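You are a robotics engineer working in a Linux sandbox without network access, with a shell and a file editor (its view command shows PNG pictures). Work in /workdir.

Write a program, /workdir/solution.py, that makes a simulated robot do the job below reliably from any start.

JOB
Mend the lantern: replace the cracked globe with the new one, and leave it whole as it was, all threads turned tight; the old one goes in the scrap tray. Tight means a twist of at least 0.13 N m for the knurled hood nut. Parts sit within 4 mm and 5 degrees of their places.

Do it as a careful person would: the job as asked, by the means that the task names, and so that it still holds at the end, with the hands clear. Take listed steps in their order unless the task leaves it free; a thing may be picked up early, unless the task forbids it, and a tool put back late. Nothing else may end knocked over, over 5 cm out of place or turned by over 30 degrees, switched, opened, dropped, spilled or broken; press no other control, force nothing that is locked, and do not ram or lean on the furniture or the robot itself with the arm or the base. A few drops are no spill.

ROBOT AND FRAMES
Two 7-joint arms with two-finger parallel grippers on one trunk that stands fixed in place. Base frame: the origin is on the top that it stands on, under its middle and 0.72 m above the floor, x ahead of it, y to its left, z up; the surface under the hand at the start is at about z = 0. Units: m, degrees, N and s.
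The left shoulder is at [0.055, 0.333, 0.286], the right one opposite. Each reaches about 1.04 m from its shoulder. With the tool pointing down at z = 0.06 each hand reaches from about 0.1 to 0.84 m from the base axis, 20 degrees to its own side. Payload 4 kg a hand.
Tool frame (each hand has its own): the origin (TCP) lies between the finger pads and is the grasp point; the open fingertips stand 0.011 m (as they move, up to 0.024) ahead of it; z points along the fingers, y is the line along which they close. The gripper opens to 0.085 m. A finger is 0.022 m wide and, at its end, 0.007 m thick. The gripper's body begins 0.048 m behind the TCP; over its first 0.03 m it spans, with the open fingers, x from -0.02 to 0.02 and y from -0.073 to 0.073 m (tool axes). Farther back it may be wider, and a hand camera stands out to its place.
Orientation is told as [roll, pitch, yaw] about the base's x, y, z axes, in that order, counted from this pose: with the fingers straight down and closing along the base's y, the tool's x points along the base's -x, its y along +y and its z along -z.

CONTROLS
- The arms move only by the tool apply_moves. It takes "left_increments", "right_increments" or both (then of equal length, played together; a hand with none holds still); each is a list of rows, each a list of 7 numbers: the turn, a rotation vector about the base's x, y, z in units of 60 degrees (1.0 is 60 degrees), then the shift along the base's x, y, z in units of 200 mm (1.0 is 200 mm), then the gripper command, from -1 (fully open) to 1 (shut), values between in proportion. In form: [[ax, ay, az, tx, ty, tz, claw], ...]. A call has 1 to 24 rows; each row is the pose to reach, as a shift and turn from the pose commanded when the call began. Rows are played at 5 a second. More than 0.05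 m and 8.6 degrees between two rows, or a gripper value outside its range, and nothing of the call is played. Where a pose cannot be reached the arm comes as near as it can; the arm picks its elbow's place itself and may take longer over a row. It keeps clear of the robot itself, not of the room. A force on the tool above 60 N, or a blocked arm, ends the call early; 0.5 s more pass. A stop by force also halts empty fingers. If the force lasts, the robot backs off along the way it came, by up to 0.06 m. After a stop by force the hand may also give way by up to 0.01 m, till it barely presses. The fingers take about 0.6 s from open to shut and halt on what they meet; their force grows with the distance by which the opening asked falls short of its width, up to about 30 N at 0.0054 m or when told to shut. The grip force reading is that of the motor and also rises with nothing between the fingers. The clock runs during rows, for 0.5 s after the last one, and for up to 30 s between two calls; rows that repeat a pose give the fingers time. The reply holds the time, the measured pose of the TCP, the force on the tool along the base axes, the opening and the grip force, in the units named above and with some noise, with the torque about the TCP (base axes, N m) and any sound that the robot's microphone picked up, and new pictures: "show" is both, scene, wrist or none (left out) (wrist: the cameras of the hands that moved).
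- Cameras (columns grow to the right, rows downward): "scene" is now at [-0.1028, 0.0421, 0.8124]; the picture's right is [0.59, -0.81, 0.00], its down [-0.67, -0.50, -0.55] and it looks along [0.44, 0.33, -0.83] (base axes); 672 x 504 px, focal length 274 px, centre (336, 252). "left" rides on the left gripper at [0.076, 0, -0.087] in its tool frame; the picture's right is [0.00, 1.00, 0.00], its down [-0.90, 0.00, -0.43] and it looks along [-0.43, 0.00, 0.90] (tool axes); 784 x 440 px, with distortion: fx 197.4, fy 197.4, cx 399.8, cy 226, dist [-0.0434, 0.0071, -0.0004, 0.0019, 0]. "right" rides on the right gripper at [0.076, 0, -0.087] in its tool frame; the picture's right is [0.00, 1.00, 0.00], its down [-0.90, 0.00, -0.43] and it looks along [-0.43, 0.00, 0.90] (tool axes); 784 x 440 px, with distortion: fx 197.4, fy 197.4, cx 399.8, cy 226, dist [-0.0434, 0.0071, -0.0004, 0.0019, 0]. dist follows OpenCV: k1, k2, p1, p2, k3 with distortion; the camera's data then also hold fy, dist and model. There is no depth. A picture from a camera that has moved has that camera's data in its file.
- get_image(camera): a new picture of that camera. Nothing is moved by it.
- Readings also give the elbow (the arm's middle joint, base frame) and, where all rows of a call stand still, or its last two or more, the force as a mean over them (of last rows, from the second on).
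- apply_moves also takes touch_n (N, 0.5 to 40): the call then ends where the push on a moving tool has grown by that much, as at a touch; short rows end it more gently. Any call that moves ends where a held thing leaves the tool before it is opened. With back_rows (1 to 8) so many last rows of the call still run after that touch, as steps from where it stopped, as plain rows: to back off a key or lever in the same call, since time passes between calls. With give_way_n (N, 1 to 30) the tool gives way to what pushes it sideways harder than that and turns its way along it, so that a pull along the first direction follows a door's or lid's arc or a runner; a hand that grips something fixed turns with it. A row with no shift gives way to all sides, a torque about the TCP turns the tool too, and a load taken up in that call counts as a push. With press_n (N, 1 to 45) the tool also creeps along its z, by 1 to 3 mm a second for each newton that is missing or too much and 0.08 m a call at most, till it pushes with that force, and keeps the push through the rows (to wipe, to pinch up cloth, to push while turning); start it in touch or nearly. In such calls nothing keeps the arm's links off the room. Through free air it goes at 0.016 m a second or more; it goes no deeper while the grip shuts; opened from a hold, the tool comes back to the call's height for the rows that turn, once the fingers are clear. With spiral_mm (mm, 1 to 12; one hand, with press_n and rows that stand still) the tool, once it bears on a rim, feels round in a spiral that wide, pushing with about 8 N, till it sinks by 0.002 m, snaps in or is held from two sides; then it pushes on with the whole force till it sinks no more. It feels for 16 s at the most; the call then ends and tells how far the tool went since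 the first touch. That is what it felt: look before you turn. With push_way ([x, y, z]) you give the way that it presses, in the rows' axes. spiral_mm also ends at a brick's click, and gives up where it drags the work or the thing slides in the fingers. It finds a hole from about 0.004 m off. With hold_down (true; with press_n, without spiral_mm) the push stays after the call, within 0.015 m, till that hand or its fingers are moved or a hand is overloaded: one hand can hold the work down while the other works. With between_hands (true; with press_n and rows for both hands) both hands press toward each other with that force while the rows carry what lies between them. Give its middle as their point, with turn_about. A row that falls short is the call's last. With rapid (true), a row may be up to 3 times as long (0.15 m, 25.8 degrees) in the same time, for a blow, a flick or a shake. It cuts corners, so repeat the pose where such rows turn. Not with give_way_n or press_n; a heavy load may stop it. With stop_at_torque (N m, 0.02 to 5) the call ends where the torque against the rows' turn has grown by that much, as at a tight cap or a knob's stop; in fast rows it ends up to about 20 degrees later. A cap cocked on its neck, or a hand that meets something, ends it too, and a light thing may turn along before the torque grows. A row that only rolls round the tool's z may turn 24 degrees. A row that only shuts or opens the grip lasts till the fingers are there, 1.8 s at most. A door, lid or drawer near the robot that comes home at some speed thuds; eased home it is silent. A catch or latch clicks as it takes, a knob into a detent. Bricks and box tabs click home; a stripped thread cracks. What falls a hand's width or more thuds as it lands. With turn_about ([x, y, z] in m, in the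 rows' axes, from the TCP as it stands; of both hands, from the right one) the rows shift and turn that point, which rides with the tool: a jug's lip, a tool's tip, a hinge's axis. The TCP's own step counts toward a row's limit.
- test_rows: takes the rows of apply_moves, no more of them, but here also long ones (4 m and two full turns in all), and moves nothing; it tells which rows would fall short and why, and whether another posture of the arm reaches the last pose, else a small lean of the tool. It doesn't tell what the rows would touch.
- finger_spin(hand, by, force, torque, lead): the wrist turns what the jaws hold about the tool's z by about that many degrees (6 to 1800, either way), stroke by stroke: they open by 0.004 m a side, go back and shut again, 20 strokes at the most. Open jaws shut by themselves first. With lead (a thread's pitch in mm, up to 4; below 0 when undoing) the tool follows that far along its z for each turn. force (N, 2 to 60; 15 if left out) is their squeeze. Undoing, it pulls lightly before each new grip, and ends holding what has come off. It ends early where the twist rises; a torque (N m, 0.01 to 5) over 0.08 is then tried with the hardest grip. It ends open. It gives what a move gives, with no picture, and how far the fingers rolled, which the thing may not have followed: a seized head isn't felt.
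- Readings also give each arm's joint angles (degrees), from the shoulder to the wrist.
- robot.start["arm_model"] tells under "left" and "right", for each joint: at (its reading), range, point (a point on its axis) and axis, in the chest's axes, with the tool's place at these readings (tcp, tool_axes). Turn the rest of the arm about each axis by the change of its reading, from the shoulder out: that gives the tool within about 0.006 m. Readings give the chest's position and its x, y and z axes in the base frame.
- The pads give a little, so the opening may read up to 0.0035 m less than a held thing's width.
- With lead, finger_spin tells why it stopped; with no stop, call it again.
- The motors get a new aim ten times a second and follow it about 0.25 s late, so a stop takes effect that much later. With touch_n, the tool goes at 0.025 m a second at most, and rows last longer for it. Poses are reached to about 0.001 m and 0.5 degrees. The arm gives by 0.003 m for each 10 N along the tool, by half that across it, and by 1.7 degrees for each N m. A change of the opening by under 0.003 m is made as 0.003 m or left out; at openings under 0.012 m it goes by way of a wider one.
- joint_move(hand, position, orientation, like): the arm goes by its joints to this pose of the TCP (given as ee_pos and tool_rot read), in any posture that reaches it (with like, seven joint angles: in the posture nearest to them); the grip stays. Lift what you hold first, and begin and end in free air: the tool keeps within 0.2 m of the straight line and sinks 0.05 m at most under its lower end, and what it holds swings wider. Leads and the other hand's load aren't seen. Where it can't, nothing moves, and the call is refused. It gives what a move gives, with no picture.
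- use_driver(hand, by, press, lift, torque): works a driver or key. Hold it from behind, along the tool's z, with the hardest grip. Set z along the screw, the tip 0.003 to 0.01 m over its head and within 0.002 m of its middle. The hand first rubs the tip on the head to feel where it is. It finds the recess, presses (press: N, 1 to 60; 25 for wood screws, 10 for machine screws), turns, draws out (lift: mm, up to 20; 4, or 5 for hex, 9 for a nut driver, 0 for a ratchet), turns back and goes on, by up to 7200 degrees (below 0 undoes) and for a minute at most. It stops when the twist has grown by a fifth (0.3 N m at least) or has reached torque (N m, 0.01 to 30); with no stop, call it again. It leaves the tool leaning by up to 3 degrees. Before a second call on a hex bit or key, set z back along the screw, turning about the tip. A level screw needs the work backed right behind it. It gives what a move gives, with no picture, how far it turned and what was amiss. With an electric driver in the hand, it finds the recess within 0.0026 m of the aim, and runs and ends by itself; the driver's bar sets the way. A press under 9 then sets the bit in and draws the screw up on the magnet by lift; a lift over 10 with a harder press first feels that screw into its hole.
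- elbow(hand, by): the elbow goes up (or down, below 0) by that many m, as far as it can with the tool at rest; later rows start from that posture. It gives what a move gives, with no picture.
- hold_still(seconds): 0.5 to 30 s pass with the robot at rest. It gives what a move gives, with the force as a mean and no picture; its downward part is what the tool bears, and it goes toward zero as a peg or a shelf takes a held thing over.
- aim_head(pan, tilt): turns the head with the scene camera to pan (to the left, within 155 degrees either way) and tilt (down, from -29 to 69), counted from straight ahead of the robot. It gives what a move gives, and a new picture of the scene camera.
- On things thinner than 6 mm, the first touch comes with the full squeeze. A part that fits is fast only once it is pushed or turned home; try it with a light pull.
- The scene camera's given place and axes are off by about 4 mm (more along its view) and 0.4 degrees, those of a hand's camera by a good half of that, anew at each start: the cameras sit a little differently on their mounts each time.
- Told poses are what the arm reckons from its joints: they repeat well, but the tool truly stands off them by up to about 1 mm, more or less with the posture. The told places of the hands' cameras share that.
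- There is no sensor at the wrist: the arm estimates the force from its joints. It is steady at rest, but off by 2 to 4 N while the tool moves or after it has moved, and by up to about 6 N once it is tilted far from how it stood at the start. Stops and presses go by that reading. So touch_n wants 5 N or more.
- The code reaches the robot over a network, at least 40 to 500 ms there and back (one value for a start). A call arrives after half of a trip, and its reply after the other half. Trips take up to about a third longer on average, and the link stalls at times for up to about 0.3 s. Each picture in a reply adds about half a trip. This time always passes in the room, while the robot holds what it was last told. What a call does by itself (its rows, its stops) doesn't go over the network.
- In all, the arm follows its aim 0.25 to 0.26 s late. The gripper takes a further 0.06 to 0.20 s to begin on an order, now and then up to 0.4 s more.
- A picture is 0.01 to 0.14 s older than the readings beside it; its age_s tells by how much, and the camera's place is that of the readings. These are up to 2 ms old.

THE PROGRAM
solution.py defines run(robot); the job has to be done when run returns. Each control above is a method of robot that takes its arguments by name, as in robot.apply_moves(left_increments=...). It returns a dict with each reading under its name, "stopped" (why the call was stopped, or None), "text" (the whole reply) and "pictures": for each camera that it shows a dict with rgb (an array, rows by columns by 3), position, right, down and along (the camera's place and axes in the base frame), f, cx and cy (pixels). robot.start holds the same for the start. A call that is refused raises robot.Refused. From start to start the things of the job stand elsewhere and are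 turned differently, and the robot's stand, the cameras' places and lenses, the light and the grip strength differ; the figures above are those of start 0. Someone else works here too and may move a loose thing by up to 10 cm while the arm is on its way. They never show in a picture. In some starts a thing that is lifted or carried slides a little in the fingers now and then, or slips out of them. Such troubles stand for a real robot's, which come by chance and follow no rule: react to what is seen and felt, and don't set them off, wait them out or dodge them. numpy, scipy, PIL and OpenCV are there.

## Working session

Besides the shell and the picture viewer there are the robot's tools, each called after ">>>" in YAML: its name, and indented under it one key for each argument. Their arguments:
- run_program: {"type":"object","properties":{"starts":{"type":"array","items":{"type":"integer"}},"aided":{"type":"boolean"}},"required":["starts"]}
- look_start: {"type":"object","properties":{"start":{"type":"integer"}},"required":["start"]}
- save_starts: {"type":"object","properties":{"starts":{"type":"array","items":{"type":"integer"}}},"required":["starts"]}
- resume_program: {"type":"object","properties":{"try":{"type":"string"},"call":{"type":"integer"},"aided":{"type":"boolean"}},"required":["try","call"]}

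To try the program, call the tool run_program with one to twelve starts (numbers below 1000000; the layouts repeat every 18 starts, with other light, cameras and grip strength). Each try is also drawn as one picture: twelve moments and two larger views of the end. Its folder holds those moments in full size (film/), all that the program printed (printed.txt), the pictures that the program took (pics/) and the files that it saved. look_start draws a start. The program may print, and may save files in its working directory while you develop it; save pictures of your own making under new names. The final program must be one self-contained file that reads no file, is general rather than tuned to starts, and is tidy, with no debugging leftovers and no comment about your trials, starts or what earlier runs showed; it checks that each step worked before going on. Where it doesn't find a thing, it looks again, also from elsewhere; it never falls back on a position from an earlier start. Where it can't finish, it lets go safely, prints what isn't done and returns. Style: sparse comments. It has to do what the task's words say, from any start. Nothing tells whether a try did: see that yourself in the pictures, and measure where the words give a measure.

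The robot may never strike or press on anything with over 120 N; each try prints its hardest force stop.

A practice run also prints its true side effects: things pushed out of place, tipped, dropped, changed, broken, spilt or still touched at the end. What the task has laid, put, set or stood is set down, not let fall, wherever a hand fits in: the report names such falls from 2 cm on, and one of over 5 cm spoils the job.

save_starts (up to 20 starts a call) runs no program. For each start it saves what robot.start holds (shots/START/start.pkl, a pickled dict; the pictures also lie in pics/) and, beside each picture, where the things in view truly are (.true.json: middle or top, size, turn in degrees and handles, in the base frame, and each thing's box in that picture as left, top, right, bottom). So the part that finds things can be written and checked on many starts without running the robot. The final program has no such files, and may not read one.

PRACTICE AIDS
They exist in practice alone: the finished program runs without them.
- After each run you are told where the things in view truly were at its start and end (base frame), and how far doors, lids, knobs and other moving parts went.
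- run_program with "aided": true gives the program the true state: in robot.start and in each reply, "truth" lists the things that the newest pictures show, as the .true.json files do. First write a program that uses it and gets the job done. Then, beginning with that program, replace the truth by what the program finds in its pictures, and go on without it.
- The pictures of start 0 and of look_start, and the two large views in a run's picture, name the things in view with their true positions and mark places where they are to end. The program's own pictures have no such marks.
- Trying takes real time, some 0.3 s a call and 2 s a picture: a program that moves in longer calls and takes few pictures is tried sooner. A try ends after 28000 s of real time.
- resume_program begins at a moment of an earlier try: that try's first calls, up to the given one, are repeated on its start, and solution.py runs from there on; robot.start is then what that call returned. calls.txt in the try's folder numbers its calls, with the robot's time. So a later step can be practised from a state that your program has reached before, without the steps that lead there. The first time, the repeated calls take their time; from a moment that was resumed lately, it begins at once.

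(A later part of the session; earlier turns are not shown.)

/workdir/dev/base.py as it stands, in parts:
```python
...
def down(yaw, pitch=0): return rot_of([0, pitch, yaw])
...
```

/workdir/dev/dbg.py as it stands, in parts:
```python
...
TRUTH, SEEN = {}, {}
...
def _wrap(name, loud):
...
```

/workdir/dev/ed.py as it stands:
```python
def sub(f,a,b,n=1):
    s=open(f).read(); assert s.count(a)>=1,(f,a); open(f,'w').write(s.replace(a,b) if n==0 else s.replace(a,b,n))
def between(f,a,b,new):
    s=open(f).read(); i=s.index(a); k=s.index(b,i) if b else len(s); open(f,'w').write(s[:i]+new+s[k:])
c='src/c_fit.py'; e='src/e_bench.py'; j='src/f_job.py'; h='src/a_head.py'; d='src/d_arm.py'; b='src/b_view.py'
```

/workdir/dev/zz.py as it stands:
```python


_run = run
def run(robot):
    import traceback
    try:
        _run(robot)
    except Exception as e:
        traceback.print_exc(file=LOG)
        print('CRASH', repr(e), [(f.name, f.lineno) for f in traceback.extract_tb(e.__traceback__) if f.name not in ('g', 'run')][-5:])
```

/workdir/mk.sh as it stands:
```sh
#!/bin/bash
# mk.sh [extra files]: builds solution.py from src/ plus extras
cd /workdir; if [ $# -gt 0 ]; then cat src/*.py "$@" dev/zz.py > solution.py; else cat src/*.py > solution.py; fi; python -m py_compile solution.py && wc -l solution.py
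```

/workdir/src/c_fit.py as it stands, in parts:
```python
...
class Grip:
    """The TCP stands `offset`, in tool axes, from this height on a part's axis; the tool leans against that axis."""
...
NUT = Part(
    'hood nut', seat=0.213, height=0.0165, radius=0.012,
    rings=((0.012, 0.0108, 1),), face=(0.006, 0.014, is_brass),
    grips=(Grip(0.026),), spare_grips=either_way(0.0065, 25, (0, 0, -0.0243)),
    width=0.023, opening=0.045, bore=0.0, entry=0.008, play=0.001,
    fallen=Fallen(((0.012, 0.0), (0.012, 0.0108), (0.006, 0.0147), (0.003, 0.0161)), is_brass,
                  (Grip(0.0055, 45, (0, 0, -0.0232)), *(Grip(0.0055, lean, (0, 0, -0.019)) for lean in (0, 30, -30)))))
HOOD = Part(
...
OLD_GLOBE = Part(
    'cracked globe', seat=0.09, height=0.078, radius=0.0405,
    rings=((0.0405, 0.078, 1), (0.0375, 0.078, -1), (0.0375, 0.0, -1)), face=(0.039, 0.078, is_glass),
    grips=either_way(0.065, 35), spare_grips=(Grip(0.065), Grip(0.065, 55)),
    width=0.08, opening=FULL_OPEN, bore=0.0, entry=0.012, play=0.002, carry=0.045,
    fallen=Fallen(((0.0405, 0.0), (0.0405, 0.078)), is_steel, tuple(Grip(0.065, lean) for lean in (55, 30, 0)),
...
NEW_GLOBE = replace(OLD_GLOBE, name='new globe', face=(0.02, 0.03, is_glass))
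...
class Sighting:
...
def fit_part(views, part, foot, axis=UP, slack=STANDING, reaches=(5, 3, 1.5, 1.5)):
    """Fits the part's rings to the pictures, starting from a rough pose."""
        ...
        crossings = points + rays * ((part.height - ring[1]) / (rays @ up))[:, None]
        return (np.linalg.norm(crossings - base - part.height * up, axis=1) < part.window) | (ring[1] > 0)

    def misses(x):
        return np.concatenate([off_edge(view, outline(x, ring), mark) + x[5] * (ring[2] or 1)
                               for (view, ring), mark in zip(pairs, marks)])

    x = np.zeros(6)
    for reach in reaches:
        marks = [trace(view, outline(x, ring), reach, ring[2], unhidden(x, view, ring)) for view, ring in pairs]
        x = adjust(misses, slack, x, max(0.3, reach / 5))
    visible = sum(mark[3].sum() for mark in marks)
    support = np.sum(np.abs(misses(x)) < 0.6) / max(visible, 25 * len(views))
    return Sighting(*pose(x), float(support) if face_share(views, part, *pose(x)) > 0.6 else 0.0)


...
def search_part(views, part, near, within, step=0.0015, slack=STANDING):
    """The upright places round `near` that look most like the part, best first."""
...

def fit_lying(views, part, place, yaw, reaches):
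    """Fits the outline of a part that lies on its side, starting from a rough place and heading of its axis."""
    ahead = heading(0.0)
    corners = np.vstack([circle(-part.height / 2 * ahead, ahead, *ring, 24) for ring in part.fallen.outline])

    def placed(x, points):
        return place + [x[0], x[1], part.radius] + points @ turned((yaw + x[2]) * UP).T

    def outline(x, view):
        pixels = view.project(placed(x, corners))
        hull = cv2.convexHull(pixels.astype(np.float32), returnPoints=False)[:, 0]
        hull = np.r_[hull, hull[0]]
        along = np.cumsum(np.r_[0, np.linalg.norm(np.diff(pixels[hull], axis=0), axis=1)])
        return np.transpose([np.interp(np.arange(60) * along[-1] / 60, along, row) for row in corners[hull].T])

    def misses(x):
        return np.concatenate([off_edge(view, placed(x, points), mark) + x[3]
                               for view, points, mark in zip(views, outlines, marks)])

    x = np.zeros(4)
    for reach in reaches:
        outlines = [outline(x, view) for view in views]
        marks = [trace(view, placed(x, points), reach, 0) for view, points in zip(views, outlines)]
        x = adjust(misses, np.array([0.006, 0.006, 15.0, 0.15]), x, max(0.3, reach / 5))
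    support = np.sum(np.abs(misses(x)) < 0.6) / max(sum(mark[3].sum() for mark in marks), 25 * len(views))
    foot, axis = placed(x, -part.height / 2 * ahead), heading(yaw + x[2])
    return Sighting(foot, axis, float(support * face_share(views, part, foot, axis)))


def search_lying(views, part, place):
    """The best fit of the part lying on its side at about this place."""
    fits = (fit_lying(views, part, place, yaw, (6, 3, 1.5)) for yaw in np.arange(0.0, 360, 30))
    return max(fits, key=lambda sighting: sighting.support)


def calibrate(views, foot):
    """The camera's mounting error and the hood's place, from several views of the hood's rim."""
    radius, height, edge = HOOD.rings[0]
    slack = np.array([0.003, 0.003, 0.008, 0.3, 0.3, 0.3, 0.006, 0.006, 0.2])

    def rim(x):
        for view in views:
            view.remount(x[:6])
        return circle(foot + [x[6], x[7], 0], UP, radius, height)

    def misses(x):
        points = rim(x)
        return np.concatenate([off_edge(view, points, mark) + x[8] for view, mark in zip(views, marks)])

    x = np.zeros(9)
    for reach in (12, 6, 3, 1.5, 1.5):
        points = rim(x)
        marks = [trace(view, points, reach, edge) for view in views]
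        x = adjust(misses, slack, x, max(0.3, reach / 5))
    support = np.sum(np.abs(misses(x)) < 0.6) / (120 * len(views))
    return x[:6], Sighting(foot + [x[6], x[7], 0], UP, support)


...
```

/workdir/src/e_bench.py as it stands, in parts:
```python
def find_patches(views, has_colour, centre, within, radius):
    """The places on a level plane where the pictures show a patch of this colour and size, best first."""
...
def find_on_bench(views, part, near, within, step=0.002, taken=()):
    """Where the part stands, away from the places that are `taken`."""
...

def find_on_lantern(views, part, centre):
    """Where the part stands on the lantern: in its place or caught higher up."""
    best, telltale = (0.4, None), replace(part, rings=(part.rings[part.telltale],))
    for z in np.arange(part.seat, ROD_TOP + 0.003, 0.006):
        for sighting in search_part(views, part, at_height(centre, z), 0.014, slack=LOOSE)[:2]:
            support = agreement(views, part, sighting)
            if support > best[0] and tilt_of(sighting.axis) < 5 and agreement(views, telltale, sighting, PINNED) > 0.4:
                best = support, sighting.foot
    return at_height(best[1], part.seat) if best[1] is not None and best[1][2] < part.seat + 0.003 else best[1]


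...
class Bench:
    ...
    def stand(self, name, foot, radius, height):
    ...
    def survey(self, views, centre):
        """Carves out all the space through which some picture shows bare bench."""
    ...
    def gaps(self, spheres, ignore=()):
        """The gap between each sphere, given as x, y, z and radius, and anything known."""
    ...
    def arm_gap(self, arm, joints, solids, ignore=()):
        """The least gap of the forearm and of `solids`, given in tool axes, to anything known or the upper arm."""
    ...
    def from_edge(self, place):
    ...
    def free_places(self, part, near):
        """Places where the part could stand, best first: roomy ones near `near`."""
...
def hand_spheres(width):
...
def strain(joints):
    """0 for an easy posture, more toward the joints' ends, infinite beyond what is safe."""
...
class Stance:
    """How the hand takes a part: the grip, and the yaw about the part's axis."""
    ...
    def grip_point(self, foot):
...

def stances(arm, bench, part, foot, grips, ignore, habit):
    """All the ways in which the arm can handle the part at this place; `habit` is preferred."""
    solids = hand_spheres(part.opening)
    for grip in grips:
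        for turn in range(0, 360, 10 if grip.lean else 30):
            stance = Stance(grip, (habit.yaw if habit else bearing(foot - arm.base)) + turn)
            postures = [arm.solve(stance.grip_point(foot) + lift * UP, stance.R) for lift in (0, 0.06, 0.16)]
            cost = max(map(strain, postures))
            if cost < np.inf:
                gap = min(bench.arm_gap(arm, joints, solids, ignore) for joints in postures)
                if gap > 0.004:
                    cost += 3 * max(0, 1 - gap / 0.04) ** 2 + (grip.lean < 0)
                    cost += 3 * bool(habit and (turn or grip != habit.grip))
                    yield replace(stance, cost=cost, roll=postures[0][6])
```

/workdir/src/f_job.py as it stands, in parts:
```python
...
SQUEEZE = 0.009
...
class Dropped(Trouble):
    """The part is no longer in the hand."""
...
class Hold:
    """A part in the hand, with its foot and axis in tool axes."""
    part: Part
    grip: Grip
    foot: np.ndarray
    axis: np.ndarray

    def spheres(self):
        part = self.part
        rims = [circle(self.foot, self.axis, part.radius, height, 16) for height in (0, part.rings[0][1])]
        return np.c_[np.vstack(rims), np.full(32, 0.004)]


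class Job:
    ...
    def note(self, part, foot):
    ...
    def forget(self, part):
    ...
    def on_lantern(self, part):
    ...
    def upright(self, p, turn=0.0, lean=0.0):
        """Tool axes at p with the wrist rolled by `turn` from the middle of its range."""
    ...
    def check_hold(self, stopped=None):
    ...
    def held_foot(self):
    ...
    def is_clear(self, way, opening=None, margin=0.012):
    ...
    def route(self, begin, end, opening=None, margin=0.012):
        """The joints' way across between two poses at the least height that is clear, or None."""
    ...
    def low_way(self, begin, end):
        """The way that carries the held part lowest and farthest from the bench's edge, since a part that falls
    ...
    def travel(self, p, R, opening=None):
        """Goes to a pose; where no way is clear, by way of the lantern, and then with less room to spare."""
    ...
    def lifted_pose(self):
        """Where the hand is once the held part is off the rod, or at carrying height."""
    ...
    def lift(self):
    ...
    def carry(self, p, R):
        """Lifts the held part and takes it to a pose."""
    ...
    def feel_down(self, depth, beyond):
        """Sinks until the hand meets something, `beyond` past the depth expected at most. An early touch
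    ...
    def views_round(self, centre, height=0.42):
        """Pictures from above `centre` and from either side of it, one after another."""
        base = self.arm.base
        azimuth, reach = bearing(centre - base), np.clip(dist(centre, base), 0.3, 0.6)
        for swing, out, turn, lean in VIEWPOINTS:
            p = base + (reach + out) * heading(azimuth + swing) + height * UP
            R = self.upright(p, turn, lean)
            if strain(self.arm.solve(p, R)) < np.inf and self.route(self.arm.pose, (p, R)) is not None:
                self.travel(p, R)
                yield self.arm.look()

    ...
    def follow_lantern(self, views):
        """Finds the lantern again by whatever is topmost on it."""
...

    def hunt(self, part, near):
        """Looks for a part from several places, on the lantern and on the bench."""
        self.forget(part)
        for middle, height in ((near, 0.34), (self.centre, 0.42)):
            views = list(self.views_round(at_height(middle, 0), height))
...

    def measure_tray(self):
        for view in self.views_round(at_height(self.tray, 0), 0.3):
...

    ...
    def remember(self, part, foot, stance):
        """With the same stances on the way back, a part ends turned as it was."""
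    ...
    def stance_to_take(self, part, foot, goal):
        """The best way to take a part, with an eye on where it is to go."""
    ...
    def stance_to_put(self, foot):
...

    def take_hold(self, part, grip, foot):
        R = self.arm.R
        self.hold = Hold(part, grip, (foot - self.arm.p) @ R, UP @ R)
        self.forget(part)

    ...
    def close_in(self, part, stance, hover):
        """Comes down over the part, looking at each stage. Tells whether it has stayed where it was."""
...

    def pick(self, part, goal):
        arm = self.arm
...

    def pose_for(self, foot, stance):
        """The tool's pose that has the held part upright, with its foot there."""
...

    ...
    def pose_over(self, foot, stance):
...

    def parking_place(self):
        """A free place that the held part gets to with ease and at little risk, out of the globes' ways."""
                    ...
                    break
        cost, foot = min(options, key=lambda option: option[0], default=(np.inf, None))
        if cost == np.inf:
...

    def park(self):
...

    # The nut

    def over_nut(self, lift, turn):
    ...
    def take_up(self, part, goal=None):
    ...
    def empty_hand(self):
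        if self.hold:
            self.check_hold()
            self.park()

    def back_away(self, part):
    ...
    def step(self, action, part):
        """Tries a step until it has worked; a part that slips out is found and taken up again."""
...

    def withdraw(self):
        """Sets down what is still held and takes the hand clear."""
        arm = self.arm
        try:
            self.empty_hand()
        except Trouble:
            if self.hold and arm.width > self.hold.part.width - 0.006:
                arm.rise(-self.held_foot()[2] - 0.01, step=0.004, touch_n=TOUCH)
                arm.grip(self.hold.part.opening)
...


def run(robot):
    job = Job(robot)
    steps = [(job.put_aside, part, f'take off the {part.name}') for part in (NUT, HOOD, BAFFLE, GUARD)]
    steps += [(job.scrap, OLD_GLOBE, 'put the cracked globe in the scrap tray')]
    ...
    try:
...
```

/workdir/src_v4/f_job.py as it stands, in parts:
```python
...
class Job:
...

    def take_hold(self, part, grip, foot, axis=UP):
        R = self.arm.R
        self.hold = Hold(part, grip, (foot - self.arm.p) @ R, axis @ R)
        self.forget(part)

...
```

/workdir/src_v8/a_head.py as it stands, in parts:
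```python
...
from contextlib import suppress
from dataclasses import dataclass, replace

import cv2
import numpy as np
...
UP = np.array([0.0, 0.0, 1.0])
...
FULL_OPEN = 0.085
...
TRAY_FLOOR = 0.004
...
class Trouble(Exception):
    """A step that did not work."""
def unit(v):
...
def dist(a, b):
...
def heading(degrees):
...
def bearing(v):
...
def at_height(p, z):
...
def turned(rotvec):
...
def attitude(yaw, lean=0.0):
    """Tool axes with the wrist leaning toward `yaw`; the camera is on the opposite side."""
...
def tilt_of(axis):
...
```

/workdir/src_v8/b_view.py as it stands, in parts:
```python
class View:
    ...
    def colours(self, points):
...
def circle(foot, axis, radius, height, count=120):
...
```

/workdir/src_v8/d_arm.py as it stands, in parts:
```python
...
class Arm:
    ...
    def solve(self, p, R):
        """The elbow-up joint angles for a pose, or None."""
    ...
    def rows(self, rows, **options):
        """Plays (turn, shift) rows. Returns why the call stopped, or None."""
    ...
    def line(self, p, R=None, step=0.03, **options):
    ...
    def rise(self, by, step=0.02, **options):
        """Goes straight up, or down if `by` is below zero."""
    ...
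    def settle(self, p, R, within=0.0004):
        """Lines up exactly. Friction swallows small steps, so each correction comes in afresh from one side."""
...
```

```bash
cd /workdir && python - <<'EOF'
exec(open('/workdir/dev/ed.py').read())
sub(c, "(Grip(0.0055, 45, (0, 0, -0.0232)), *(", "(Grip(0.0055, 55, (0, 0, -0.0235)), *(")
between(c, 'def search_lying(views', 'def calibrate(views', '''def shows_bore(view, foot):
    """Whether the nut that stands there has its open end up."""
    foot = fit_part([view], NUT, foot).foot
    middle, face = (view.colours(circle(foot, UP, r, NUT.height, 24))[..., 0].mean() for r in (0.0012, 0.0075))
    return middle < 0.7 * face


''')
sub(e, '''def find_on_lantern(''', '''def find_lying(views, part, near, within, taken):
    """The best fit of the part lying on its side, away from the places that are `taken`."""
    patches = find_patches(views, part.fallen.has_colour, at_height(near, part.radius), within, 1.1 * part.radius)
    places = [place for place in patches if all(dist(place, foot) > 0.04 for foot in taken)][:6]
    fits = (fit_lying(views, part, place, yaw) for place in places for yaw in np.arange(0.0, 360, 30))
    return max(fits, key=lambda sighting: sighting.support, default=Sighting(near, UP, 0.0))


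def find_any_way_up(views, part, near, taken):
    """The part as close pictures show it: upright, on its side or upside down."""
    seen = max(search_part(views, part, near, 0.06) + [find_lying(views, part, near, 0.15, taken)],
               key=lambda sighting: sighting.support)
    if part is NUT and seen.axis[2] > 0.9:
        if shows_bore(min(views, key=lambda view: np.linalg.norm(view.eye - seen.foot)), seen.foot):
            return replace(seen, foot=seen.foot + part.height * UP, axis=-UP)
    return seen


def find_on_lantern(''')
sub(c, "def fit_lying(views, part, place, yaw, reaches):", "def fit_lying(views, part, place, yaw):")
sub(c, """    for reach in reaches:
        outlines =""", """    for reach in (6, 3, 1.5):
        outlines =""")
between(e, 'def stances(arm, bench', None, '''def work_cost(arm, bench, p, R, opening, ignore):
    """How hard it is to work at a pose and just above it, infinite without reach or room; and the wrist's roll."""
    postures = [arm.solve(p + lift * UP, R) for lift in (0, 0.06, 0.16)]
    cost = max(map(strain, postures))
    if cost < np.inf:
        gap = min(bench.arm_gap(arm, joints, hand_spheres(opening), ignore) for joints in postures)
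        if gap > 0.004:
            return cost + 3 * max(0, 1 - gap / 0.04) ** 2, postures[0][6]
    return np.inf, None


def stances(arm, bench, part, foot, grips, ignore, habit):
    """All the ways in which the arm can handle the part at this place; `habit` is preferred."""
    for grip in grips:
        for turn in range(0, 360, 10 if grip.lean else 30):
            stance = Stance(grip, (habit.yaw if habit else bearing(foot - arm.base)) + turn)
            cost, roll = work_cost(arm, bench, stance.grip_point(foot), stance.R, part.opening, ignore)
            if cost < np.inf:
                cost += (grip.lean < 0) + 3 * bool(habit and (turn or grip != habit.grip))
                yield replace(stance, cost=cost, roll=roll)


@dataclass
class Lie:
    """How a fallen part lies. `yaw` points to the side that a quarter turn brings to the top."""
    part: Part
    middle: np.ndarray
    axis: np.ndarray
    yaw: float

    @property
    def foot(self):
        return self.middle - self.part.height / 2 * self.axis

    def pose(self, grip):
        R = attitude(self.yaw + 90 * (grip in self.part.fallen.end_grips), grip.lean)
        return self.foot + grip.height * self.axis + R @ grip.offset, R

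    def turning_poses(self):
        """The tool's poses before and after the quarter turn."""
        grip = self.part.fallen.grips[0]
        (p, R), end = self.pose(grip), attitude(self.yaw, grip.lean - 90)
        return (p, R), (at_height(p - R @ grip.offset, max(grip.height, self.part.radius)) + end @ grip.offset, end)

    def moved(self, place, turn):
        return Lie(self.part, at_height(place, self.middle[2]), turned(turn * UP) @ self.axis, self.yaw + turn)


def lies_of(part, seen):
    """The ways to turn up a fallen part. Either end of a globe will do for its top."""
    lie = Lie(part, seen.foot + part.height / 2 * seen.axis, seen.axis, bearing(seen.axis))
    turns = range(0, 360, 30) if seen.axis[2] < -0.9 else (0,) if part is NUT else (0, 180)
    return [lie.moved(lie.middle, turn) for turn in turns]


''')

sub(j, '''            R = self.upright(p, turn, lean)
            if strain(self.arm.solve(p, R)) < np.inf and self.route(self.arm.pose, (p, R)) is not None:
''', '''            R = self.upright(p, turn, lean)
            joints = self.arm.solve(p, R)
            if strain(joints) < np.inf and self.is_clear([joints]) and self.route(self.arm.pose, (p, R)) is not None:
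''')
between(j, '    def hunt(self, part, near):', '    def measure_tray', '''    def taken(self):
        return [self.centre, *self.where.values()]

    def find_loose(self, views, part, near):
        """The part's foot on the bench, or None. A nut or globe that has fallen over is stood up first."""
        foot = find_on_bench(views, part, near, 0.5, 0.0015, self.taken())
        if part.fallen and self.bench.ground is not None:
            if foot is None:
                seen = find_lying(views, part, near, 0.5, self.taken())
                return self.stand_up(part, seen.foot + part.height / 2 * seen.axis) if seen.support > 0.45 else None
            if part is NUT:
                return self.stand_up(part, foot)
        return foot

    def hunt(self, part, near):
        """Looks for a part from several places, on the lantern and on the bench."""
        self.forget(part)
        for middle, height in ((near, 0.34), (self.centre, 0.42)):
            views = list(self.views_round(at_height(middle, 0), height))
            if views:
                self.follow_lantern(views)
                seat_taken = part is NEW_GLOBE and self.on_lantern(OLD_GLOBE)
                foot = None if seat_taken else find_on_lantern(views, part, self.centre)
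                if foot is None:
                    foot = self.find_loose(views, part, at_height(middle, 0))
                if foot is not None:
                    return self.note(part, foot + TRAY_FLOOR * UP * (dist(foot, self.tray) < 0.06))
        raise Trouble(f'the {part.name} was not found standing upright')

''')
sub(j, '''    def take_hold(self, part, grip, foot):
        R = self.arm.R
        self.hold = Hold(part, grip, (foot - self.arm.p) @ R, UP @ R)
''', '''    def take_hold(self, part, grip, foot, axis=UP):
        R = self.arm.R
        self.hold = Hold(part, grip, (foot - self.arm.p) @ R, axis @ R)
''')
between(j, '    def pick(self, part, goal):', '    def pose_for', '''    def close_on(self, part, p, R, hover):
        """Sinks to a pose from `hover` above it and shuts the fingers. Tells whether they hold the part."""
        arm = self.arm
        arm.settle(p + hover * UP, R, 0.001)
        short = self.feel_down(arm.p[2] - p[2], 0)
        if short is None or short < 0.0015:
            arm.grip(part.width - SQUEEZE)
            if abs(arm.width - part.width) < 0.004:
                return True
            arm.grip(part.opening)
        arm.rise(hover + 0.02)
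        return False

    def pick(self, part, goal):
        for _ in range(8):
            stance = self.stance_to_take(part, self.where[part], goal)
            hover = 0.04 if stance.grip.lean else 0.03
            if self.close_in(part, stance, hover):
                foot = self.where[part]
                if self.close_on(part, stance.grip_point(foot), stance.R, hover):
                    self.remember(part, foot, stance)
                    return self.take_hold(part, stance.grip, foot)
        raise Trouble(f'the {part.name} could not be picked up')

''')
between(j, '    def parking_place(self):', '        cost, foot = min(options', '''    def open_places(self, part, near):
        """Free places within reach, some way apart from each other, best first."""
        places = []
        for foot in self.bench.free_places(part, near):
            if 0.24 < dist(foot, self.arm.base) < 0.72 and all(dist(foot, other) > 0.06 for other in places):
                places.append(foot)
                yield foot

    def parking_place(self):
        """A free place that the held part gets to with ease and at little risk, out of the globes' ways."""
        part, base, begin, options = self.hold.part, self.arm.base, self.lifted_pose(), []
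        ends = [self.tray] + ([self.where[NEW_GLOBE]] if NEW_GLOBE in self.where else [])
        lanes = np.vstack([np.linspace(self.centre, end, 12) for end in ends])
        for foot in self.open_places(part, self.held_foot()):
            cost, stance = np.inf, self.stance_to_put(foot)
            if stance and (stance.grip in part.grips or self.stances(part, foot, part.grips)):
                end = self.pose_over(foot, stance)
                risk, way = self.low_way(begin, end)
                cost = 2 * stance.cost + (60 if way is None and self.route(begin, end) is not None else risk)
            in_lane = max(0, 0.06 + part.radius - min(dist(foot, spot) for spot in lanes))
            by_lantern = max(0, 0.15 + part.radius - dist(foot, self.centre))
            by_mast = max(0, 0.2 - np.linalg.norm(np.linspace(base, foot, 12), axis=1).min())
            options.append((cost + 500 * in_lane * part.height + 40 * by_lantern + 50 * by_mast, foot))
            if len(options) > 24 or (len(options) > 11 and min(cost for cost, _ in options) < 10):
                break
''')
sub(j, '''    # The nut
''', '''    # Parts that have fallen over

    def cost_at(self, part, pose):
        return work_cost(self.arm, self.bench, *pose, part.opening, (part.name, 'tray'))[0]

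    def turning_cost(self, lie):
        around = np.r_[lie.middle, 1.5 * lie.part.radius][None]
        if self.bench.gaps(around, (lie.part.name,)).min() < 0.01 or self.bench.from_edge(lie.middle) < 0.08:
            return np.inf
        return sum(self.cost_at(lie.part, pose) for pose in lie.turning_poses())

    def take_fallen(self, lie, grip):
        part, (p, R) = lie.part, lie.pose(grip)
        self.travel(p + 0.05 * UP, R, part.opening)
        if not self.close_on(part, p, R, 0.05):
            raise Trouble(f'the fallen {part.name} could not be picked up')
        self.take_hold(part, None, lie.foot, lie.axis)

    def lay_down(self):
        """Lowers the held part on to what is under it, however it is turned. Gives the place."""
        self.check_hold()
        arm, part = self.arm, self.hold.part
        rims = arm.p + self.hold.spheres()[:, :3] @ arm.R.T
        self.feel_down(rims[:, 2].min(), 0.012)
        self.hold = None
        arm.grip(part.opening)
        arm.rise(0.05, step=0.01)
        return rims.mean(0)

    def turn_up(self, lie):
        """Gives a fallen part a quarter turn, just high enough for its rim to swing clear."""
        _, (p, R) = lie.turning_poses()
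        self.take_fallen(lie, lie.part.fallen.grips[0])
        self.check_hold(self.arm.rise(lie.part.radius + 0.01, step=0.008))
        self.check_hold(self.arm.line(p + 0.025 * UP, R))
        return self.lay_down()

    def shift(self, lies):
        """Moves a fallen part, as it lies, to where the hand has room to turn it up."""
        part = lies[0].part
        ways = [(lie, grip) for lie in lies for grip in part.fallen.grips + part.fallen.end_grips]
        lie, grip = min(ways, key=lambda way: self.cost_at(part, way[0].pose(way[1])))

        def cost(goal):
            return self.turning_cost(goal) + self.cost_at(part, goal.pose(grip)) + 3 * dist(goal.middle, lie.middle)

        places = islice(self.open_places(part, lie.middle), 12)
        goal = min((lie.moved(place, turn) for place in places for turn in range(0, 360, 30)), key=cost, default=lie)
        if self.cost_at(part, lie.pose(grip)) + cost(goal) == np.inf:
            raise Trouble(f'the hand has no room to stand the {part.name} up')
        self.take_fallen(lie, grip)
        p, R = goal.pose(grip)
        self.carry(p + 0.025 * UP, R)
        return self.lay_down()

    def stand_up(self, part, place):
        """Looks closely at a part that may have fallen over and moves it till it stands. Gives its foot, or None."""
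        for _ in range(6):
            self.lost_at = place = at_height(place, 0)
            self.bench.stand(part.name, place, 1.5 * part.radius, 2 * part.radius)
            views = list(self.views_round(place, 0.2))
            seen = find_any_way_up(views, part, place, self.taken()) if views else None
            if seen is None or seen.support < 0.35:
                return None
            if seen.axis[2] > 0.9:
                return at_height(seen.foot, 0)
            lies = lies_of(part, seen)
            lie = min(lies, key=self.turning_cost)
            place = self.turn_up(lie) if self.turning_cost(lie) < np.inf else self.shift(lies)
        return None

    # The nut
''')
sub(j, '''        if self.hold:
            self.check_hold()
            self.park()
''', '''        if self.hold and self.hold.grip is None:
            self.lay_down()
        elif self.hold:
            self.check_hold()
            self.park()
''')
between(j, '    def withdraw(self):', '\n\ndef run(robot)', '''    def withdraw(self):
        """Sets down what is still held and takes the hand clear."""
        for let_go in (self.empty_hand, self.lay_down):
            if self.hold:
                with suppress(Trouble):
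                    let_go()
        self.arm.rise(max(0.02, 0.36 - self.arm.p[2]))
''')
sub(j, '''    """A part in the hand, with its foot and axis in tool axes."""''', '''    """A part in the hand, with its foot and axis in tool axes. A fallen part has no `grip`."""''')
sub(h, "from dataclasses import dataclass, replace\n", "from dataclasses import dataclass, replace\nfrom itertools import islice\n")
EOF
cat > dev/e12.py <<'EOF'


for _n in 'stand_up shift turn_up lay_down take_fallen find_loose close_on'.split(): _wrap(_n, _n in ('stand_up',))
_fa = find_any_way_up
def find_any_way_up(views, part, near, taken):
    s = _fa(views, part, near, taken)
    t = TRUTH.get({'hood nut': 'knurled hood nut', 'new globe': 'globe'}.get(part.name, part.name), {})
    err = ((s.foot + s.axis * part.height / 2 - t.get('centre', 0)) * 1e3).round(1)
    print(f'  seen {len(views)}v tilt {tilt_of(s.axis):.0f} yaw {bearing(s.axis):.0f} s{s.support:.2f} | true tilt {t.get("tilt")} err {err}')
    return s
_sh, _tu = Job.shift, Job.turn_up
Job.shift = lambda self, a: (print('  shift'), _sh(self, a))[1]
Job.turn_up = lambda self, a: (print('  turn'), _tu(self, a))[1]
_fmt0 = _fmt
def _fmt(x):
    if isinstance(x, Lie): return f'Lie({_fmt0(x.middle)},{x.yaw:.0f})'
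    if isinstance(x, Grip): return f'G({x.height},{x.lean})'
    return _fmt0(x)

def run(robot):
    job = Job(robot)
    job.survey()
    arm = job.arm
    rng = np.random.default_rng(int(abs(job.centre[0]) * 1e7) % 100000)
    def dropper(part):
        state = []
        def action(part):
            if state: return True
            seat = at_height(job.centre, part.seat)
            job.take_up(part, None if part is NUT and job.on_lantern(NUT) else seat)
            state.append(1)
            job.lift()
            if job.held_foot()[2] > 0.1:
                foot = job.parking_place(); job.carry(*job.pose_over(foot, job.stance_to_put(foot)))
            p, R = arm.pose
            high = rng.uniform(0.03, 0.07) if part is NUT else rng.uniform(0.02, 0.08)
            arm.rise(high)
            for _ in range(40):
                B = turned(heading(rng.uniform(0, 360)) * rng.uniform(45, 60)) @ R if part is NUT else turned(R[:, 1] * rng.choice([-1, 1]) * rng.uniform(45, 60)) @ R
                q = arm.solve(arm.p, B)
                if strain(q) < np.inf and job.is_clear([q]) and B[2, 2] < -0.45: arm.line(arm.p, B); break
            way = unit(at_height(job.centre - arm.p, 0)) if rng.random() < .6 else heading(rng.uniform(0, 360))
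            arm.claw = max(-1, 1 - 2 * (part.width + 0.015) / FULL_OPEN)
            arm.rows([(np.zeros(3), way * 0.006 * k) for k in (1, 2, 3)])
            raise Dropped('on purpose')
        return action
    for part in (NEW_GLOBE, NUT, NUT, NEW_GLOBE, NUT):
        try:
            print('==', part.name)
            job.step(dropper(part), part)
        except Trouble as t:
            n = 'globe' if part is NEW_GLOBE else 'knurled hood nut'
            print('FAILED', t, TRUTH.get(n, {}).get('centre'), TRUTH.get(n, {}).get('tilt'))
            break
EOF
./mk.sh dev/dbg.py dev/e12.py; cat src/*.py | awk 'length>120' ; cat src/*.py | wc -l
```

```text
1889 solution.py
1752
```

>>> run_program:
  starts: [300,301,302,305,309,311,314,322]
  aided: true

```text
start 300: the program ran to its end; ended at 1137 s after 521 calls; force stops 0; side effects: none; picture: runs/036_start300/film.png
truly, at the start (base frame, m): globe middle [0.514, 0.321, 0.039], turned -109.0 degrees; globe guard middle [0.311, 0.142, 0.132], turned 45.0 degrees; lantern hood middle [0.311, 0.142, 0.195], turned 45.0 degrees; knurled hood nut middle [0.311, 0.142, 0.221], turned 45.0 degrees; cracked globe middle [0.311, 0.142, 0.129], turned 45.0 degrees; scrap top [0.113, -0.085, 0.004], turned 45.0 degrees; lantern leaflet middle [0.284, 0.541, 0.133], turned 36.0 degrees; storm lantern middle [0.309, 0.14, 0.11], turned 45.0 degrees
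truly, at the end (base frame, m): globe middle [0.48, 0.258, 0.039], turned 121.0 degrees; globe guard middle [0.311, 0.141, 0.132], turned 45.0 degrees; lantern hood middle [0.311, 0.141, 0.195], turned 45.0 degrees; knurled hood nut middle [0.651, 0.481, 0.008], turned 68.0 degrees; cracked globe middle [0.311, 0.141, 0.129], turned 45.0 degrees; scrap top [0.113, -0.085, 0.004], turned 45.0 degrees; lantern leaflet middle [0.284, 0.541, 0.133], turned 36.0 degrees
== new globe
#45 [98] heard: thud
TROUBLE on purpose
  seen 6v tilt 90 yaw 87 s0.70 | true tilt 90 err [ 0.2  0.  -0.5]
  turn
  seen 6v tilt 0 yaw 53 s0.64 | true tilt 180 err [-0.2 -0.5 -2. ]
#112 [242] stand_up(new globe,[493.9,347.1,40.5]) -> [492.8,320.5,0.0]
#112 [242] hunt(new globe,[489.1,254.7,138.0]) -> None at [492.8,320.5,0.0]
== hood nut
TROUBLE on purpose
  seen 5v tilt 90 yaw -49 s0.56 | true tilt 0 err [ 103.2  208.9 -209. ]
  shift
  seen 5v tilt 90 yaw -82 s0.51 | true tilt 0 err [ 279.1  339.1 -209. ]
  turn
  seen 5v tilt 0 yaw -73 s0.89 | true tilt 0 err [ 278.3  340.  -214.1]
#257 [574] stand_up(hood nut,[412.2,353.9,0.0]) -> [589.3,482.0,0.0]
#257 [574] hunt(hood nut,[358.2,279.4,94.3]) -> None at [589.3,482.0,0.0]
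== hood nut
TROUBLE on purpose
#277 [610] left hand out of reach, approached as far as the arm can: row 10 (row 10: joint 7 at its end (1 is at the shoulder); short by 0.001 m and 4.0 degrees)
TROUBLE the left arm fell short of a pose
  seen 5v tilt 180 yaw -180 s0.98 | true tilt 0 err [ 322.4  375.5 -210.3]
  turn
  seen 5v tilt 90 yaw -101 s0.50 | true tilt 0 err [ 325.4  369.4 -209. ]
  shift
  seen 5v tilt 90 yaw -73 s0.50 | true tilt 0 err [ 318.6  361.2 -209. ]
  turn
  seen 5v tilt 0 yaw -92 s0.91 | true tilt 0 err [ 318.8  361.  -213.9]
#385 [849] stand_up(hood nut,[634.1,517.6,0.0]) -> [629.8,503.0,0.0]
#385 [849] hunt(hood nut,[589.2,509.4,92.8]) -> None at [629.8,503.0,0.0]
== new globe
TROUBLE on purpose
#418 [905] hunt(new globe,[470.7,260.6,94.8]) -> None at [479.6,257.2,0.0]
== hood nut
TROUBLE on purpose
  seen 5v tilt 90 yaw -93 s0.62 | true tilt 88 err [0.3 1.2 1. ]
  shift
  seen 6v tilt 90 yaw -90 s0.56 | true tilt 88 err [ 0.4 -0.1  1. ]
  turn
  seen 6v tilt 0 yaw -19 s0.84 | true tilt 0 err [ 0.  -0.2 -0.8]
#521 [1136] stand_up(hood nut,[732.4,554.3,12.0]) -> [651.0,480.8,0.0]
#521 [1136] hunt(hood nut,[634.9,506.5,101.8]) -> None at [651.0,480.8,0.0]

start 301: the program ran to its end; ended at 425 s after 165 calls; force stops 0; side effects: none; picture: runs/036_start301/film.png
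truly, at the start (base frame, m): globe middle [0.478, 0.337, 0.039], turned 114.0 degrees; globe guard middle [0.382, 0.212, 0.132], turned 45.0 degrees; lantern hood middle [0.382, 0.212, 0.195], turned 45.0 degrees; knurled hood nut middle [0.382, 0.212, 0.221], turned 45.0 degrees; cracked globe middle [0.382, 0.212, 0.129], turned 45.0 degrees; scrap top [0.184, -0.014, 0.004], turned 45.0 degrees; storm lantern middle [0.38, 0.21, 0.11], turned 45.0 degrees; lantern leaflet middle [0.28, 0.576, 0.133], turned 46.0 degrees; scrap tray middle [0.184, -0.014, 0.015], turned 45.0 degrees
truly, at the end (base frame, m): globe middle [0.485, 0.307, 0.041], turned -168.0 degrees; globe guard middle [0.382, 0.212, 0.132], turned 45.0 degrees; lantern hood middle [0.382, 0.212, 0.195], turned 45.0 degrees; knurled hood nut middle [0.382, 0.212, 0.221], turned 45.0 degrees; cracked globe middle [0.382, 0.212, 0.129], turned 45.0 degrees; scrap top [0.184, -0.014, 0.004], turned 45.0 degrees; storm lantern middle [0.38, 0.21, 0.11], turned 45.0 degrees
== new globe
#46 [101] heard: thud
TROUBLE on purpose
TROUBLE the new globe was not found standing upright
TROUBLE the new globe was not found standing upright
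TROUBLE the new globe was not found standing upright
TROUBLE the new globe was not found standing upright
FAILED the new globe was not found standing upright [0.485, 0.307, 0.041] 90

start 302: the program ran to its end; ended at 439 s after 156 calls; force stops 0; side effects: none; picture: runs/036_start302/film.png
truly, at the start (base frame, m): globe middle [0.123, 0.169, 0.039], turned -58.0 degrees; globe guard middle [0.255, 0.283, 0.132], turned -135.0 degrees; lantern hood middle [0.255, 0.283, 0.195], turned -135.0 degrees; knurled hood nut middle [0.255, 0.283, 0.221], turned -135.0 degrees; cracked globe middle [0.255, 0.283, 0.129], turned -135.0 degrees; scrap top [0.453, 0.509, 0.004], turned -135.0 degrees; lantern leaflet middle [0.364, -0.035, 0.133], turned -126.0 degrees; storm lantern middle [0.256, 0.285, 0.11], turned -135.0 degrees
truly, at the end (base frame, m): globe middle [0.151, 0.274, 0.04], turned -4.0 degrees; globe guard middle [0.255, 0.283, 0.132], turned -135.0 degrees; lantern hood middle [0.255, 0.283, 0.195], turned -135.0 degrees; knurled hood nut middle [0.255, 0.283, 0.221], turned -135.0 degrees; cracked globe middle [0.255, 0.283, 0.129], turned -135.0 degrees; scrap top [0.453, 0.509, 0.004], turned -135.0 degrees; storm lantern middle [0.256, 0.285, 0.11], turned -135.0 degrees; lantern leaflet middle [0.364, -0.035, 0.133], turned -126.0 degrees
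== new globe
#46 [110] heard: thud
TROUBLE on purpose
TROUBLE the new globe was not found standing upright
TROUBLE the new globe was not found standing upright
TROUBLE the new globe was not found standing upright
TROUBLE the new globe was not found standing upright
FAILED the new globe was not found standing upright [0.151, 0.274, 0.04] 90

start 305: the program ran to its end; ended at 604 s after 265 calls; force stops 0; side effects: none; picture: runs/036_start305/film.png
truly, at the start (base frame, m): globe middle [0.028, 0.15, 0.039], turned -144.0 degrees; globe guard middle [0.255, 0.283, 0.132], turned -135.0 degrees; lantern hood middle [0.255, 0.283, 0.195], turned -135.0 degrees; knurled hood nut middle [0.255, 0.283, 0.221], turned -135.0 degrees; cracked globe middle [0.255, 0.283, 0.129], turned -135.0 degrees; scrap top [0.453, 0.509, 0.004], turned -135.0 degrees; lantern leaflet middle [0.3, 0.005, 0.133], turned -122.0 degrees; scrap tray middle [0.453, 0.509, 0.015], turned -135.0 degrees; storm lantern middle [0.256, 0.285, 0.11], turned -135.0 degrees
truly, at the end (base frame, m): globe middle [0.031, 0.153, 0.039], turned -144.0 degrees; globe guard middle [0.255, 0.282, 0.132], turned -135.0 degrees; lantern hood middle [0.255, 0.282, 0.195], turned -135.0 degrees; knurled hood nut middle [0.37, 0.301, 0.011], turned 93.0 degrees; cracked globe middle [0.255, 0.282, 0.129], turned -135.0 degrees; scrap top [0.453, 0.509, 0.004], turned -135.0 degrees; scrap tray middle [0.453, 0.509, 0.015], turned -135.0 degrees; storm lantern middle [0.257, 0.285, 0.11], turned -135.0 degrees
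== new globe
TROUBLE on purpose
#54 [117] hunt(new globe,[41.9,161.7,69.0]) -> None at [28.7,154.6,0.0]
== hood nut
TROUBLE on purpose
  seen 5v tilt 0 yaw -146 s0.82 | true tilt 0 err [-0.8  1.   0.5]
#159 [370] stand_up(hood nut,[456.8,303.6,0.0]) -> [457.2,304.0,0.0]
#159 [370] hunt(hood nut,[466.8,281.8,86.5]) -> None at [457.2,304.0,0.0]
== hood nut
TROUBLE on purpose
  seen 3v tilt 90 yaw -5 s0.56 | true tilt 88 err [-1.8 -0.7  1. ]
  shift
TROUBLE the hand has no room to stand the hood nut up
  seen 3v tilt 90 yaw -11 s0.57 | true tilt 88 err [-2.2 -0.4  1. ]
  shift
TROUBLE the hand has no room to stand the hood nut up
  seen 3v tilt 90 yaw -6 s0.65 | true tilt 88 err [-2.2 -0.6  1. ]
  shift
TROUBLE the hand has no room to stand the hood nut up
  seen 3v tilt 90 yaw 129 s0.50 | true tilt 88 err [-78.  -58.6   1. ]
  shift
TROUBLE the hand has no room to stand the hood nut up
FAILED the hand has no room to stand the hood nut up [0.37, 0.301, 0.011] 88

start 309: the program ran to its end; ended at 393 s after 163 calls; force stops 0; side effects: none; picture: runs/036_start309/film.png
truly, at the start (base frame, m): globe middle [0.153, 0.168, 0.039], turned 96.0 degrees; globe guard middle [0.255, 0.283, 0.132], turned -135.0 degrees; lantern hood middle [0.255, 0.283, 0.195], turned -135.0 degrees; knurled hood nut middle [0.255, 0.283, 0.221], turned -135.0 degrees; cracked globe middle [0.255, 0.283, 0.129], turned -135.0 degrees; scrap top [0.453, 0.509, 0.004], turned -135.0 degrees; lantern leaflet middle [0.396, -0.018, 0.133], turned -126.0 degrees; storm lantern middle [0.256, 0.285, 0.11], turned -135.0 degrees
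truly, at the end (base frame, m): globe middle [0.067, 0.215, 0.041], turned 63.0 degrees; globe guard middle [0.255, 0.283, 0.132], turned -135.0 degrees; lantern hood middle [0.255, 0.283, 0.195], turned -135.0 degrees; knurled hood nut middle [0.255, 0.283, 0.221], turned -135.0 degrees; cracked globe middle [0.255, 0.283, 0.129], turned -135.0 degrees; scrap top [0.453, 0.509, 0.004], turned -135.0 degrees; storm lantern middle [0.256, 0.285, 0.11], turned -135.0 degrees; lantern leaflet middle [0.396, -0.018, 0.133], turned -126.0 degrees
== new globe
TROUBLE on purpose
TROUBLE the new globe was not found standing upright
TROUBLE the new globe was not found standing upright
TROUBLE the new globe was not found standing upright
TROUBLE the new globe was not found standing upright
FAILED the new globe was not found standing upright [0.067, 0.215, 0.041] 90

start 311: the program ran to its end; ended at 699 s after 329 calls; force stops 0; side effects: none; picture: runs/036_start311/film.png
truly, at the start (base frame, m): globe middle [0.181, 0.296, 0.039], turned -3.0 degrees; globe guard middle [0.12, 0.12, 0.132], turned 90.0 degrees; lantern hood middle [0.12, 0.12, 0.195], turned 90.0 degrees; knurled hood nut middle [0.12, 0.12, 0.221], turned 90.0 degrees; cracked globe middle [0.12, 0.12, 0.129], turned 90.0 degrees; scrap top [0.14, -0.18, 0.004], turned 90.0 degrees
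truly, at the end (base frame, m): globe middle [0.224, 0.275, 0.039], turned -25.0 degrees; globe guard middle [0.12, 0.12, 0.132], turned 90.0 degrees; lantern hood middle [0.12, 0.12, 0.195], turned 90.0 degrees; knurled hood nut middle [0.16, 0.048, 0.011], turned 46.0 degrees; cracked globe middle [0.12, 0.12, 0.129], turned 90.0 degrees; scrap top [0.14, -0.18, 0.004], turned 90.0 degrees; storm lantern middle [0.12, 0.118, 0.11], turned 90.0 degrees; scrap tray middle [0.14, -0.18, 0.015], turned 90.0 degrees
== new globe
#42 [85] heard: thud
TROUBLE on purpose
#59 [112] hunt(new globe,[173.3,279.5,119.1]) -> None at [223.7,275.0,0.0]
== hood nut
#130 [293] heard: thud
TROUBLE on purpose
  seen 2v tilt 90 yaw -130 s0.67 | true tilt 88 err [-106.6  298.1    1. ]
  shift
TROUBLE the hand has no room to stand the hood nut up
  seen 5v tilt 90 yaw 141 s0.66 | true tilt 88 err [0.7 0.8 1. ]
  shift
  seen 5v tilt 90 yaw 17 s0.54 | true tilt 88 err [1.  0.2 1. ]
  turn
  seen 5v tilt 0 yaw -13 s0.94 | true tilt 0 err [0.6 0.3 0.1]
#235 [512] stand_up(hood nut,[259.7,-124.1,0.0]) -> [219.6,-39.7,0.0]
#235 [512] hunt(hood nut,[78.7,87.0,0.0]) -> None at [219.6,-39.7,0.0]
== hood nut
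TROUBLE on purpose
  seen 2v tilt 90 yaw 132 s0.60 | true tilt 88 err [-3.1  4.4  1. ]
  shift
TROUBLE the hand has no room to stand the hood nut up
  seen 2v tilt 90 yaw 136 s0.65 | true tilt 88 err [-3.4  4.2  1. ]
  shift
TROUBLE the hand has no room to stand the hood nut up
  seen 2v tilt 90 yaw 135 s0.67 | true tilt 88 err [-3.2  3.9  1. ]
  shift
TROUBLE the hand has no room to stand the hood nut up
  seen 2v tilt 90 yaw 135 s0.64 | true tilt 88 err [-3.   3.9  1. ]
  shift
TROUBLE the hand has no room to stand the hood nut up
FAILED the hand has no room to stand the hood nut up [0.16, 0.048, 0.011] 88

start 314: the program ran to its end; ended at 597 s after 292 calls; force stops 0; side effects: none; picture: runs/036_start314/film.png
truly, at the start (base frame, m): globe middle [0.194, 0.154, 0.039], turned 111.0 degrees; globe guard middle [0.212, -0.042, 0.132], turned 135.0 degrees; lantern hood middle [0.212, -0.042, 0.195], turned 135.0 degrees; knurled hood nut middle [0.212, -0.042, 0.221], turned 135.0 degrees; cracked globe middle [0.212, -0.042, 0.129], turned 135.0 degrees; scrap top [0.438, -0.241, 0.004], turned 135.0 degrees; storm lantern middle [0.214, -0.044, 0.11], turned 135.0 degrees; scrap tray middle [0.438, -0.241, 0.015], turned 135.0 degrees
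truly, at the end (base frame, m): globe middle [0.185, 0.12, 0.039], turned 110.0 degrees; globe guard middle [0.212, -0.043, 0.132], turned 135.0 degrees; heat baffle middle [0.212, -0.043, 0.191], turned 135.0 degrees; lantern hood middle [0.212, -0.043, 0.195], turned 135.0 degrees; knurled hood nut middle [0.413, -0.334, 0.009], turned 84.0 degrees; cracked globe middle [0.212, -0.043, 0.129], turned 135.0 degrees; scrap top [0.437, -0.242, 0.004], turned 135.0 degrees; scrap tray middle [0.437, -0.242, 0.015], turned 135.0 degrees; storm lantern middle [0.214, -0.044, 0.11], turned 135.0 degrees
== new globe
#36 [77] close_in(new globe,St(325,35,0),0.0400) -> False
#39 [80] close_in(new globe,St(325,35,0),0.0400) -> False
#52 [98] heard: thud
TROUBLE on purpose
#69 [128] hunt(new globe,[174.2,105.2,132.7]) -> None at [184.0,119.0,0.0]
== hood nut
#142 [309] heard: thud
TROUBLE on purpose
  seen 6v tilt 180 yaw -180 s0.50 | true tilt 150 err [-3.8 -0.2 -0.5]
  shift
TROUBLE the fallen hood nut could not be picked up
  seen 6v tilt 180 yaw -180 s0.65 | true tilt 164 err [-2.4 -1.5  2.4]
  shift
TROUBLE the fallen hood nut could not be picked up
  seen 6v tilt 180 yaw -180 s0.69 | true tilt 165 err [-2.4 -1.5  2.8]
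  shift
TROUBLE the fallen hood nut could not be picked up
  seen 6v tilt 180 yaw -180 s0.69 | true tilt 168 err [-2.3 -0.3  3.2]
  shift
TROUBLE the fallen hood nut could not be picked up
FAILED the fallen hood nut could not be picked up [0.413, -0.334, 0.009] 172

start 322: the program ran to its end; ended at 1053 s after 486 calls; force stops 0; side effects: none; picture: runs/036_start322/film.png
truly, at the start (base frame, m): globe middle [0.463, 0.192, 0.039], turned -117.0 degrees; globe guard middle [0.311, 0.141, 0.132], turned 45.0 degrees; lantern hood middle [0.311, 0.141, 0.195], turned 45.0 degrees; knurled hood nut middle [0.311, 0.141, 0.221], turned 45.0 degrees; cracked globe middle [0.311, 0.141, 0.129], turned 45.0 degrees; scrap top [0.113, -0.085, 0.004], turned 45.0 degrees; storm lantern middle [0.309, 0.14, 0.11], turned 45.0 degrees; scrap tray middle [0.113, -0.085, 0.015], turned 45.0 degrees
truly, at the end (base frame, m): globe middle [0.478, 0.334, 0.039], turned -121.0 degrees; globe guard middle [0.312, 0.14, 0.132], turned 45.0 degrees; lantern hood middle [0.312, 0.14, 0.195], turned 45.0 degrees; knurled hood nut middle [0.672, 0.484, 0.008], turned -137.0 degrees; cracked globe middle [0.312, 0.14, 0.129], turned 45.0 degrees; scrap top [0.113, -0.085, 0.004], turned 45.0 degrees; lantern leaflet middle [0.313, 0.582, 0.133], turned 51.0 degrees
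== new globe
#46 [98] heard: thud
TROUBLE on purpose
#63 [128] hunt(new globe,[462.7,235.5,127.1]) -> None at [487.8,274.9,0.0]
== hood nut
#135 [314] heard: thud
TROUBLE on purpose
  seen 6v tilt 180 yaw -180 s0.94 | true tilt 169 err [-1.  -2.1  3.2]
  shift
  seen 6v tilt 180 yaw -180 s0.91 | true tilt 180 err [0.1 0.1 4.5]
  turn
  seen 6v tilt 90 yaw -88 s0.47 | true tilt 88 err [ 0.6 -0.2  1. ]
  turn
  seen 6v tilt 0 yaw 118 s0.92 | true tilt 0 err [-0.3 -0.1  0.3]
#250 [542] stand_up(hood nut,[557.9,380.3,0.0]) -> [629.7,417.9,0.0]
#250 [542] hunt(hood nut,[432.1,369.1,92.2]) -> None at [629.7,417.9,0.0]
== hood nut
TROUBLE on purpose
  seen 6v tilt 90 yaw 30 s0.45 | true tilt 88 err [ 0.4 -0.4  1. ]
  shift
  seen 6v tilt 90 yaw -89 s0.41 | true tilt 88 err [ 0.6 -0.1  1. ]
  turn
  seen 6v tilt 0 yaw -10 s0.90 | true tilt 0 err [-0.2 -0.6 -0. ]
#350 [759] stand_up(hood nut,[646.3,449.3,0.0]) -> [652.8,464.4,0.0]
#350 [759] hunt(hood nut,[656.4,426.1,100.6]) -> None at [652.8,464.4,0.0]
== new globe
#368 [791] heard: thud
TROUBLE on purpose
#385 [822] hunt(new globe,[471.3,311.7,107.6]) -> None at [478.1,334.2,0.0]
== hood nut
TROUBLE on purpose
  seen 6v tilt 90 yaw 79 s0.52 | true tilt 88 err [ 0.4 -0.7  1. ]
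  shift
  seen 5v tilt 90 yaw -70 s0.49 | true tilt 88 err [-1.  0.  1.]
  turn
  seen 5v tilt 0 yaw -73 s0.93 | true tilt 0 err [-0.3 -0.5  0.3]
#486 [1053] stand_up(hood nut,[749.6,450.9,12.0]) -> [671.7,483.5,0.0]
#486 [1053] hunt(hood nut,[657.0,465.0,100.5]) -> None at [671.7,483.5,0.0]
```

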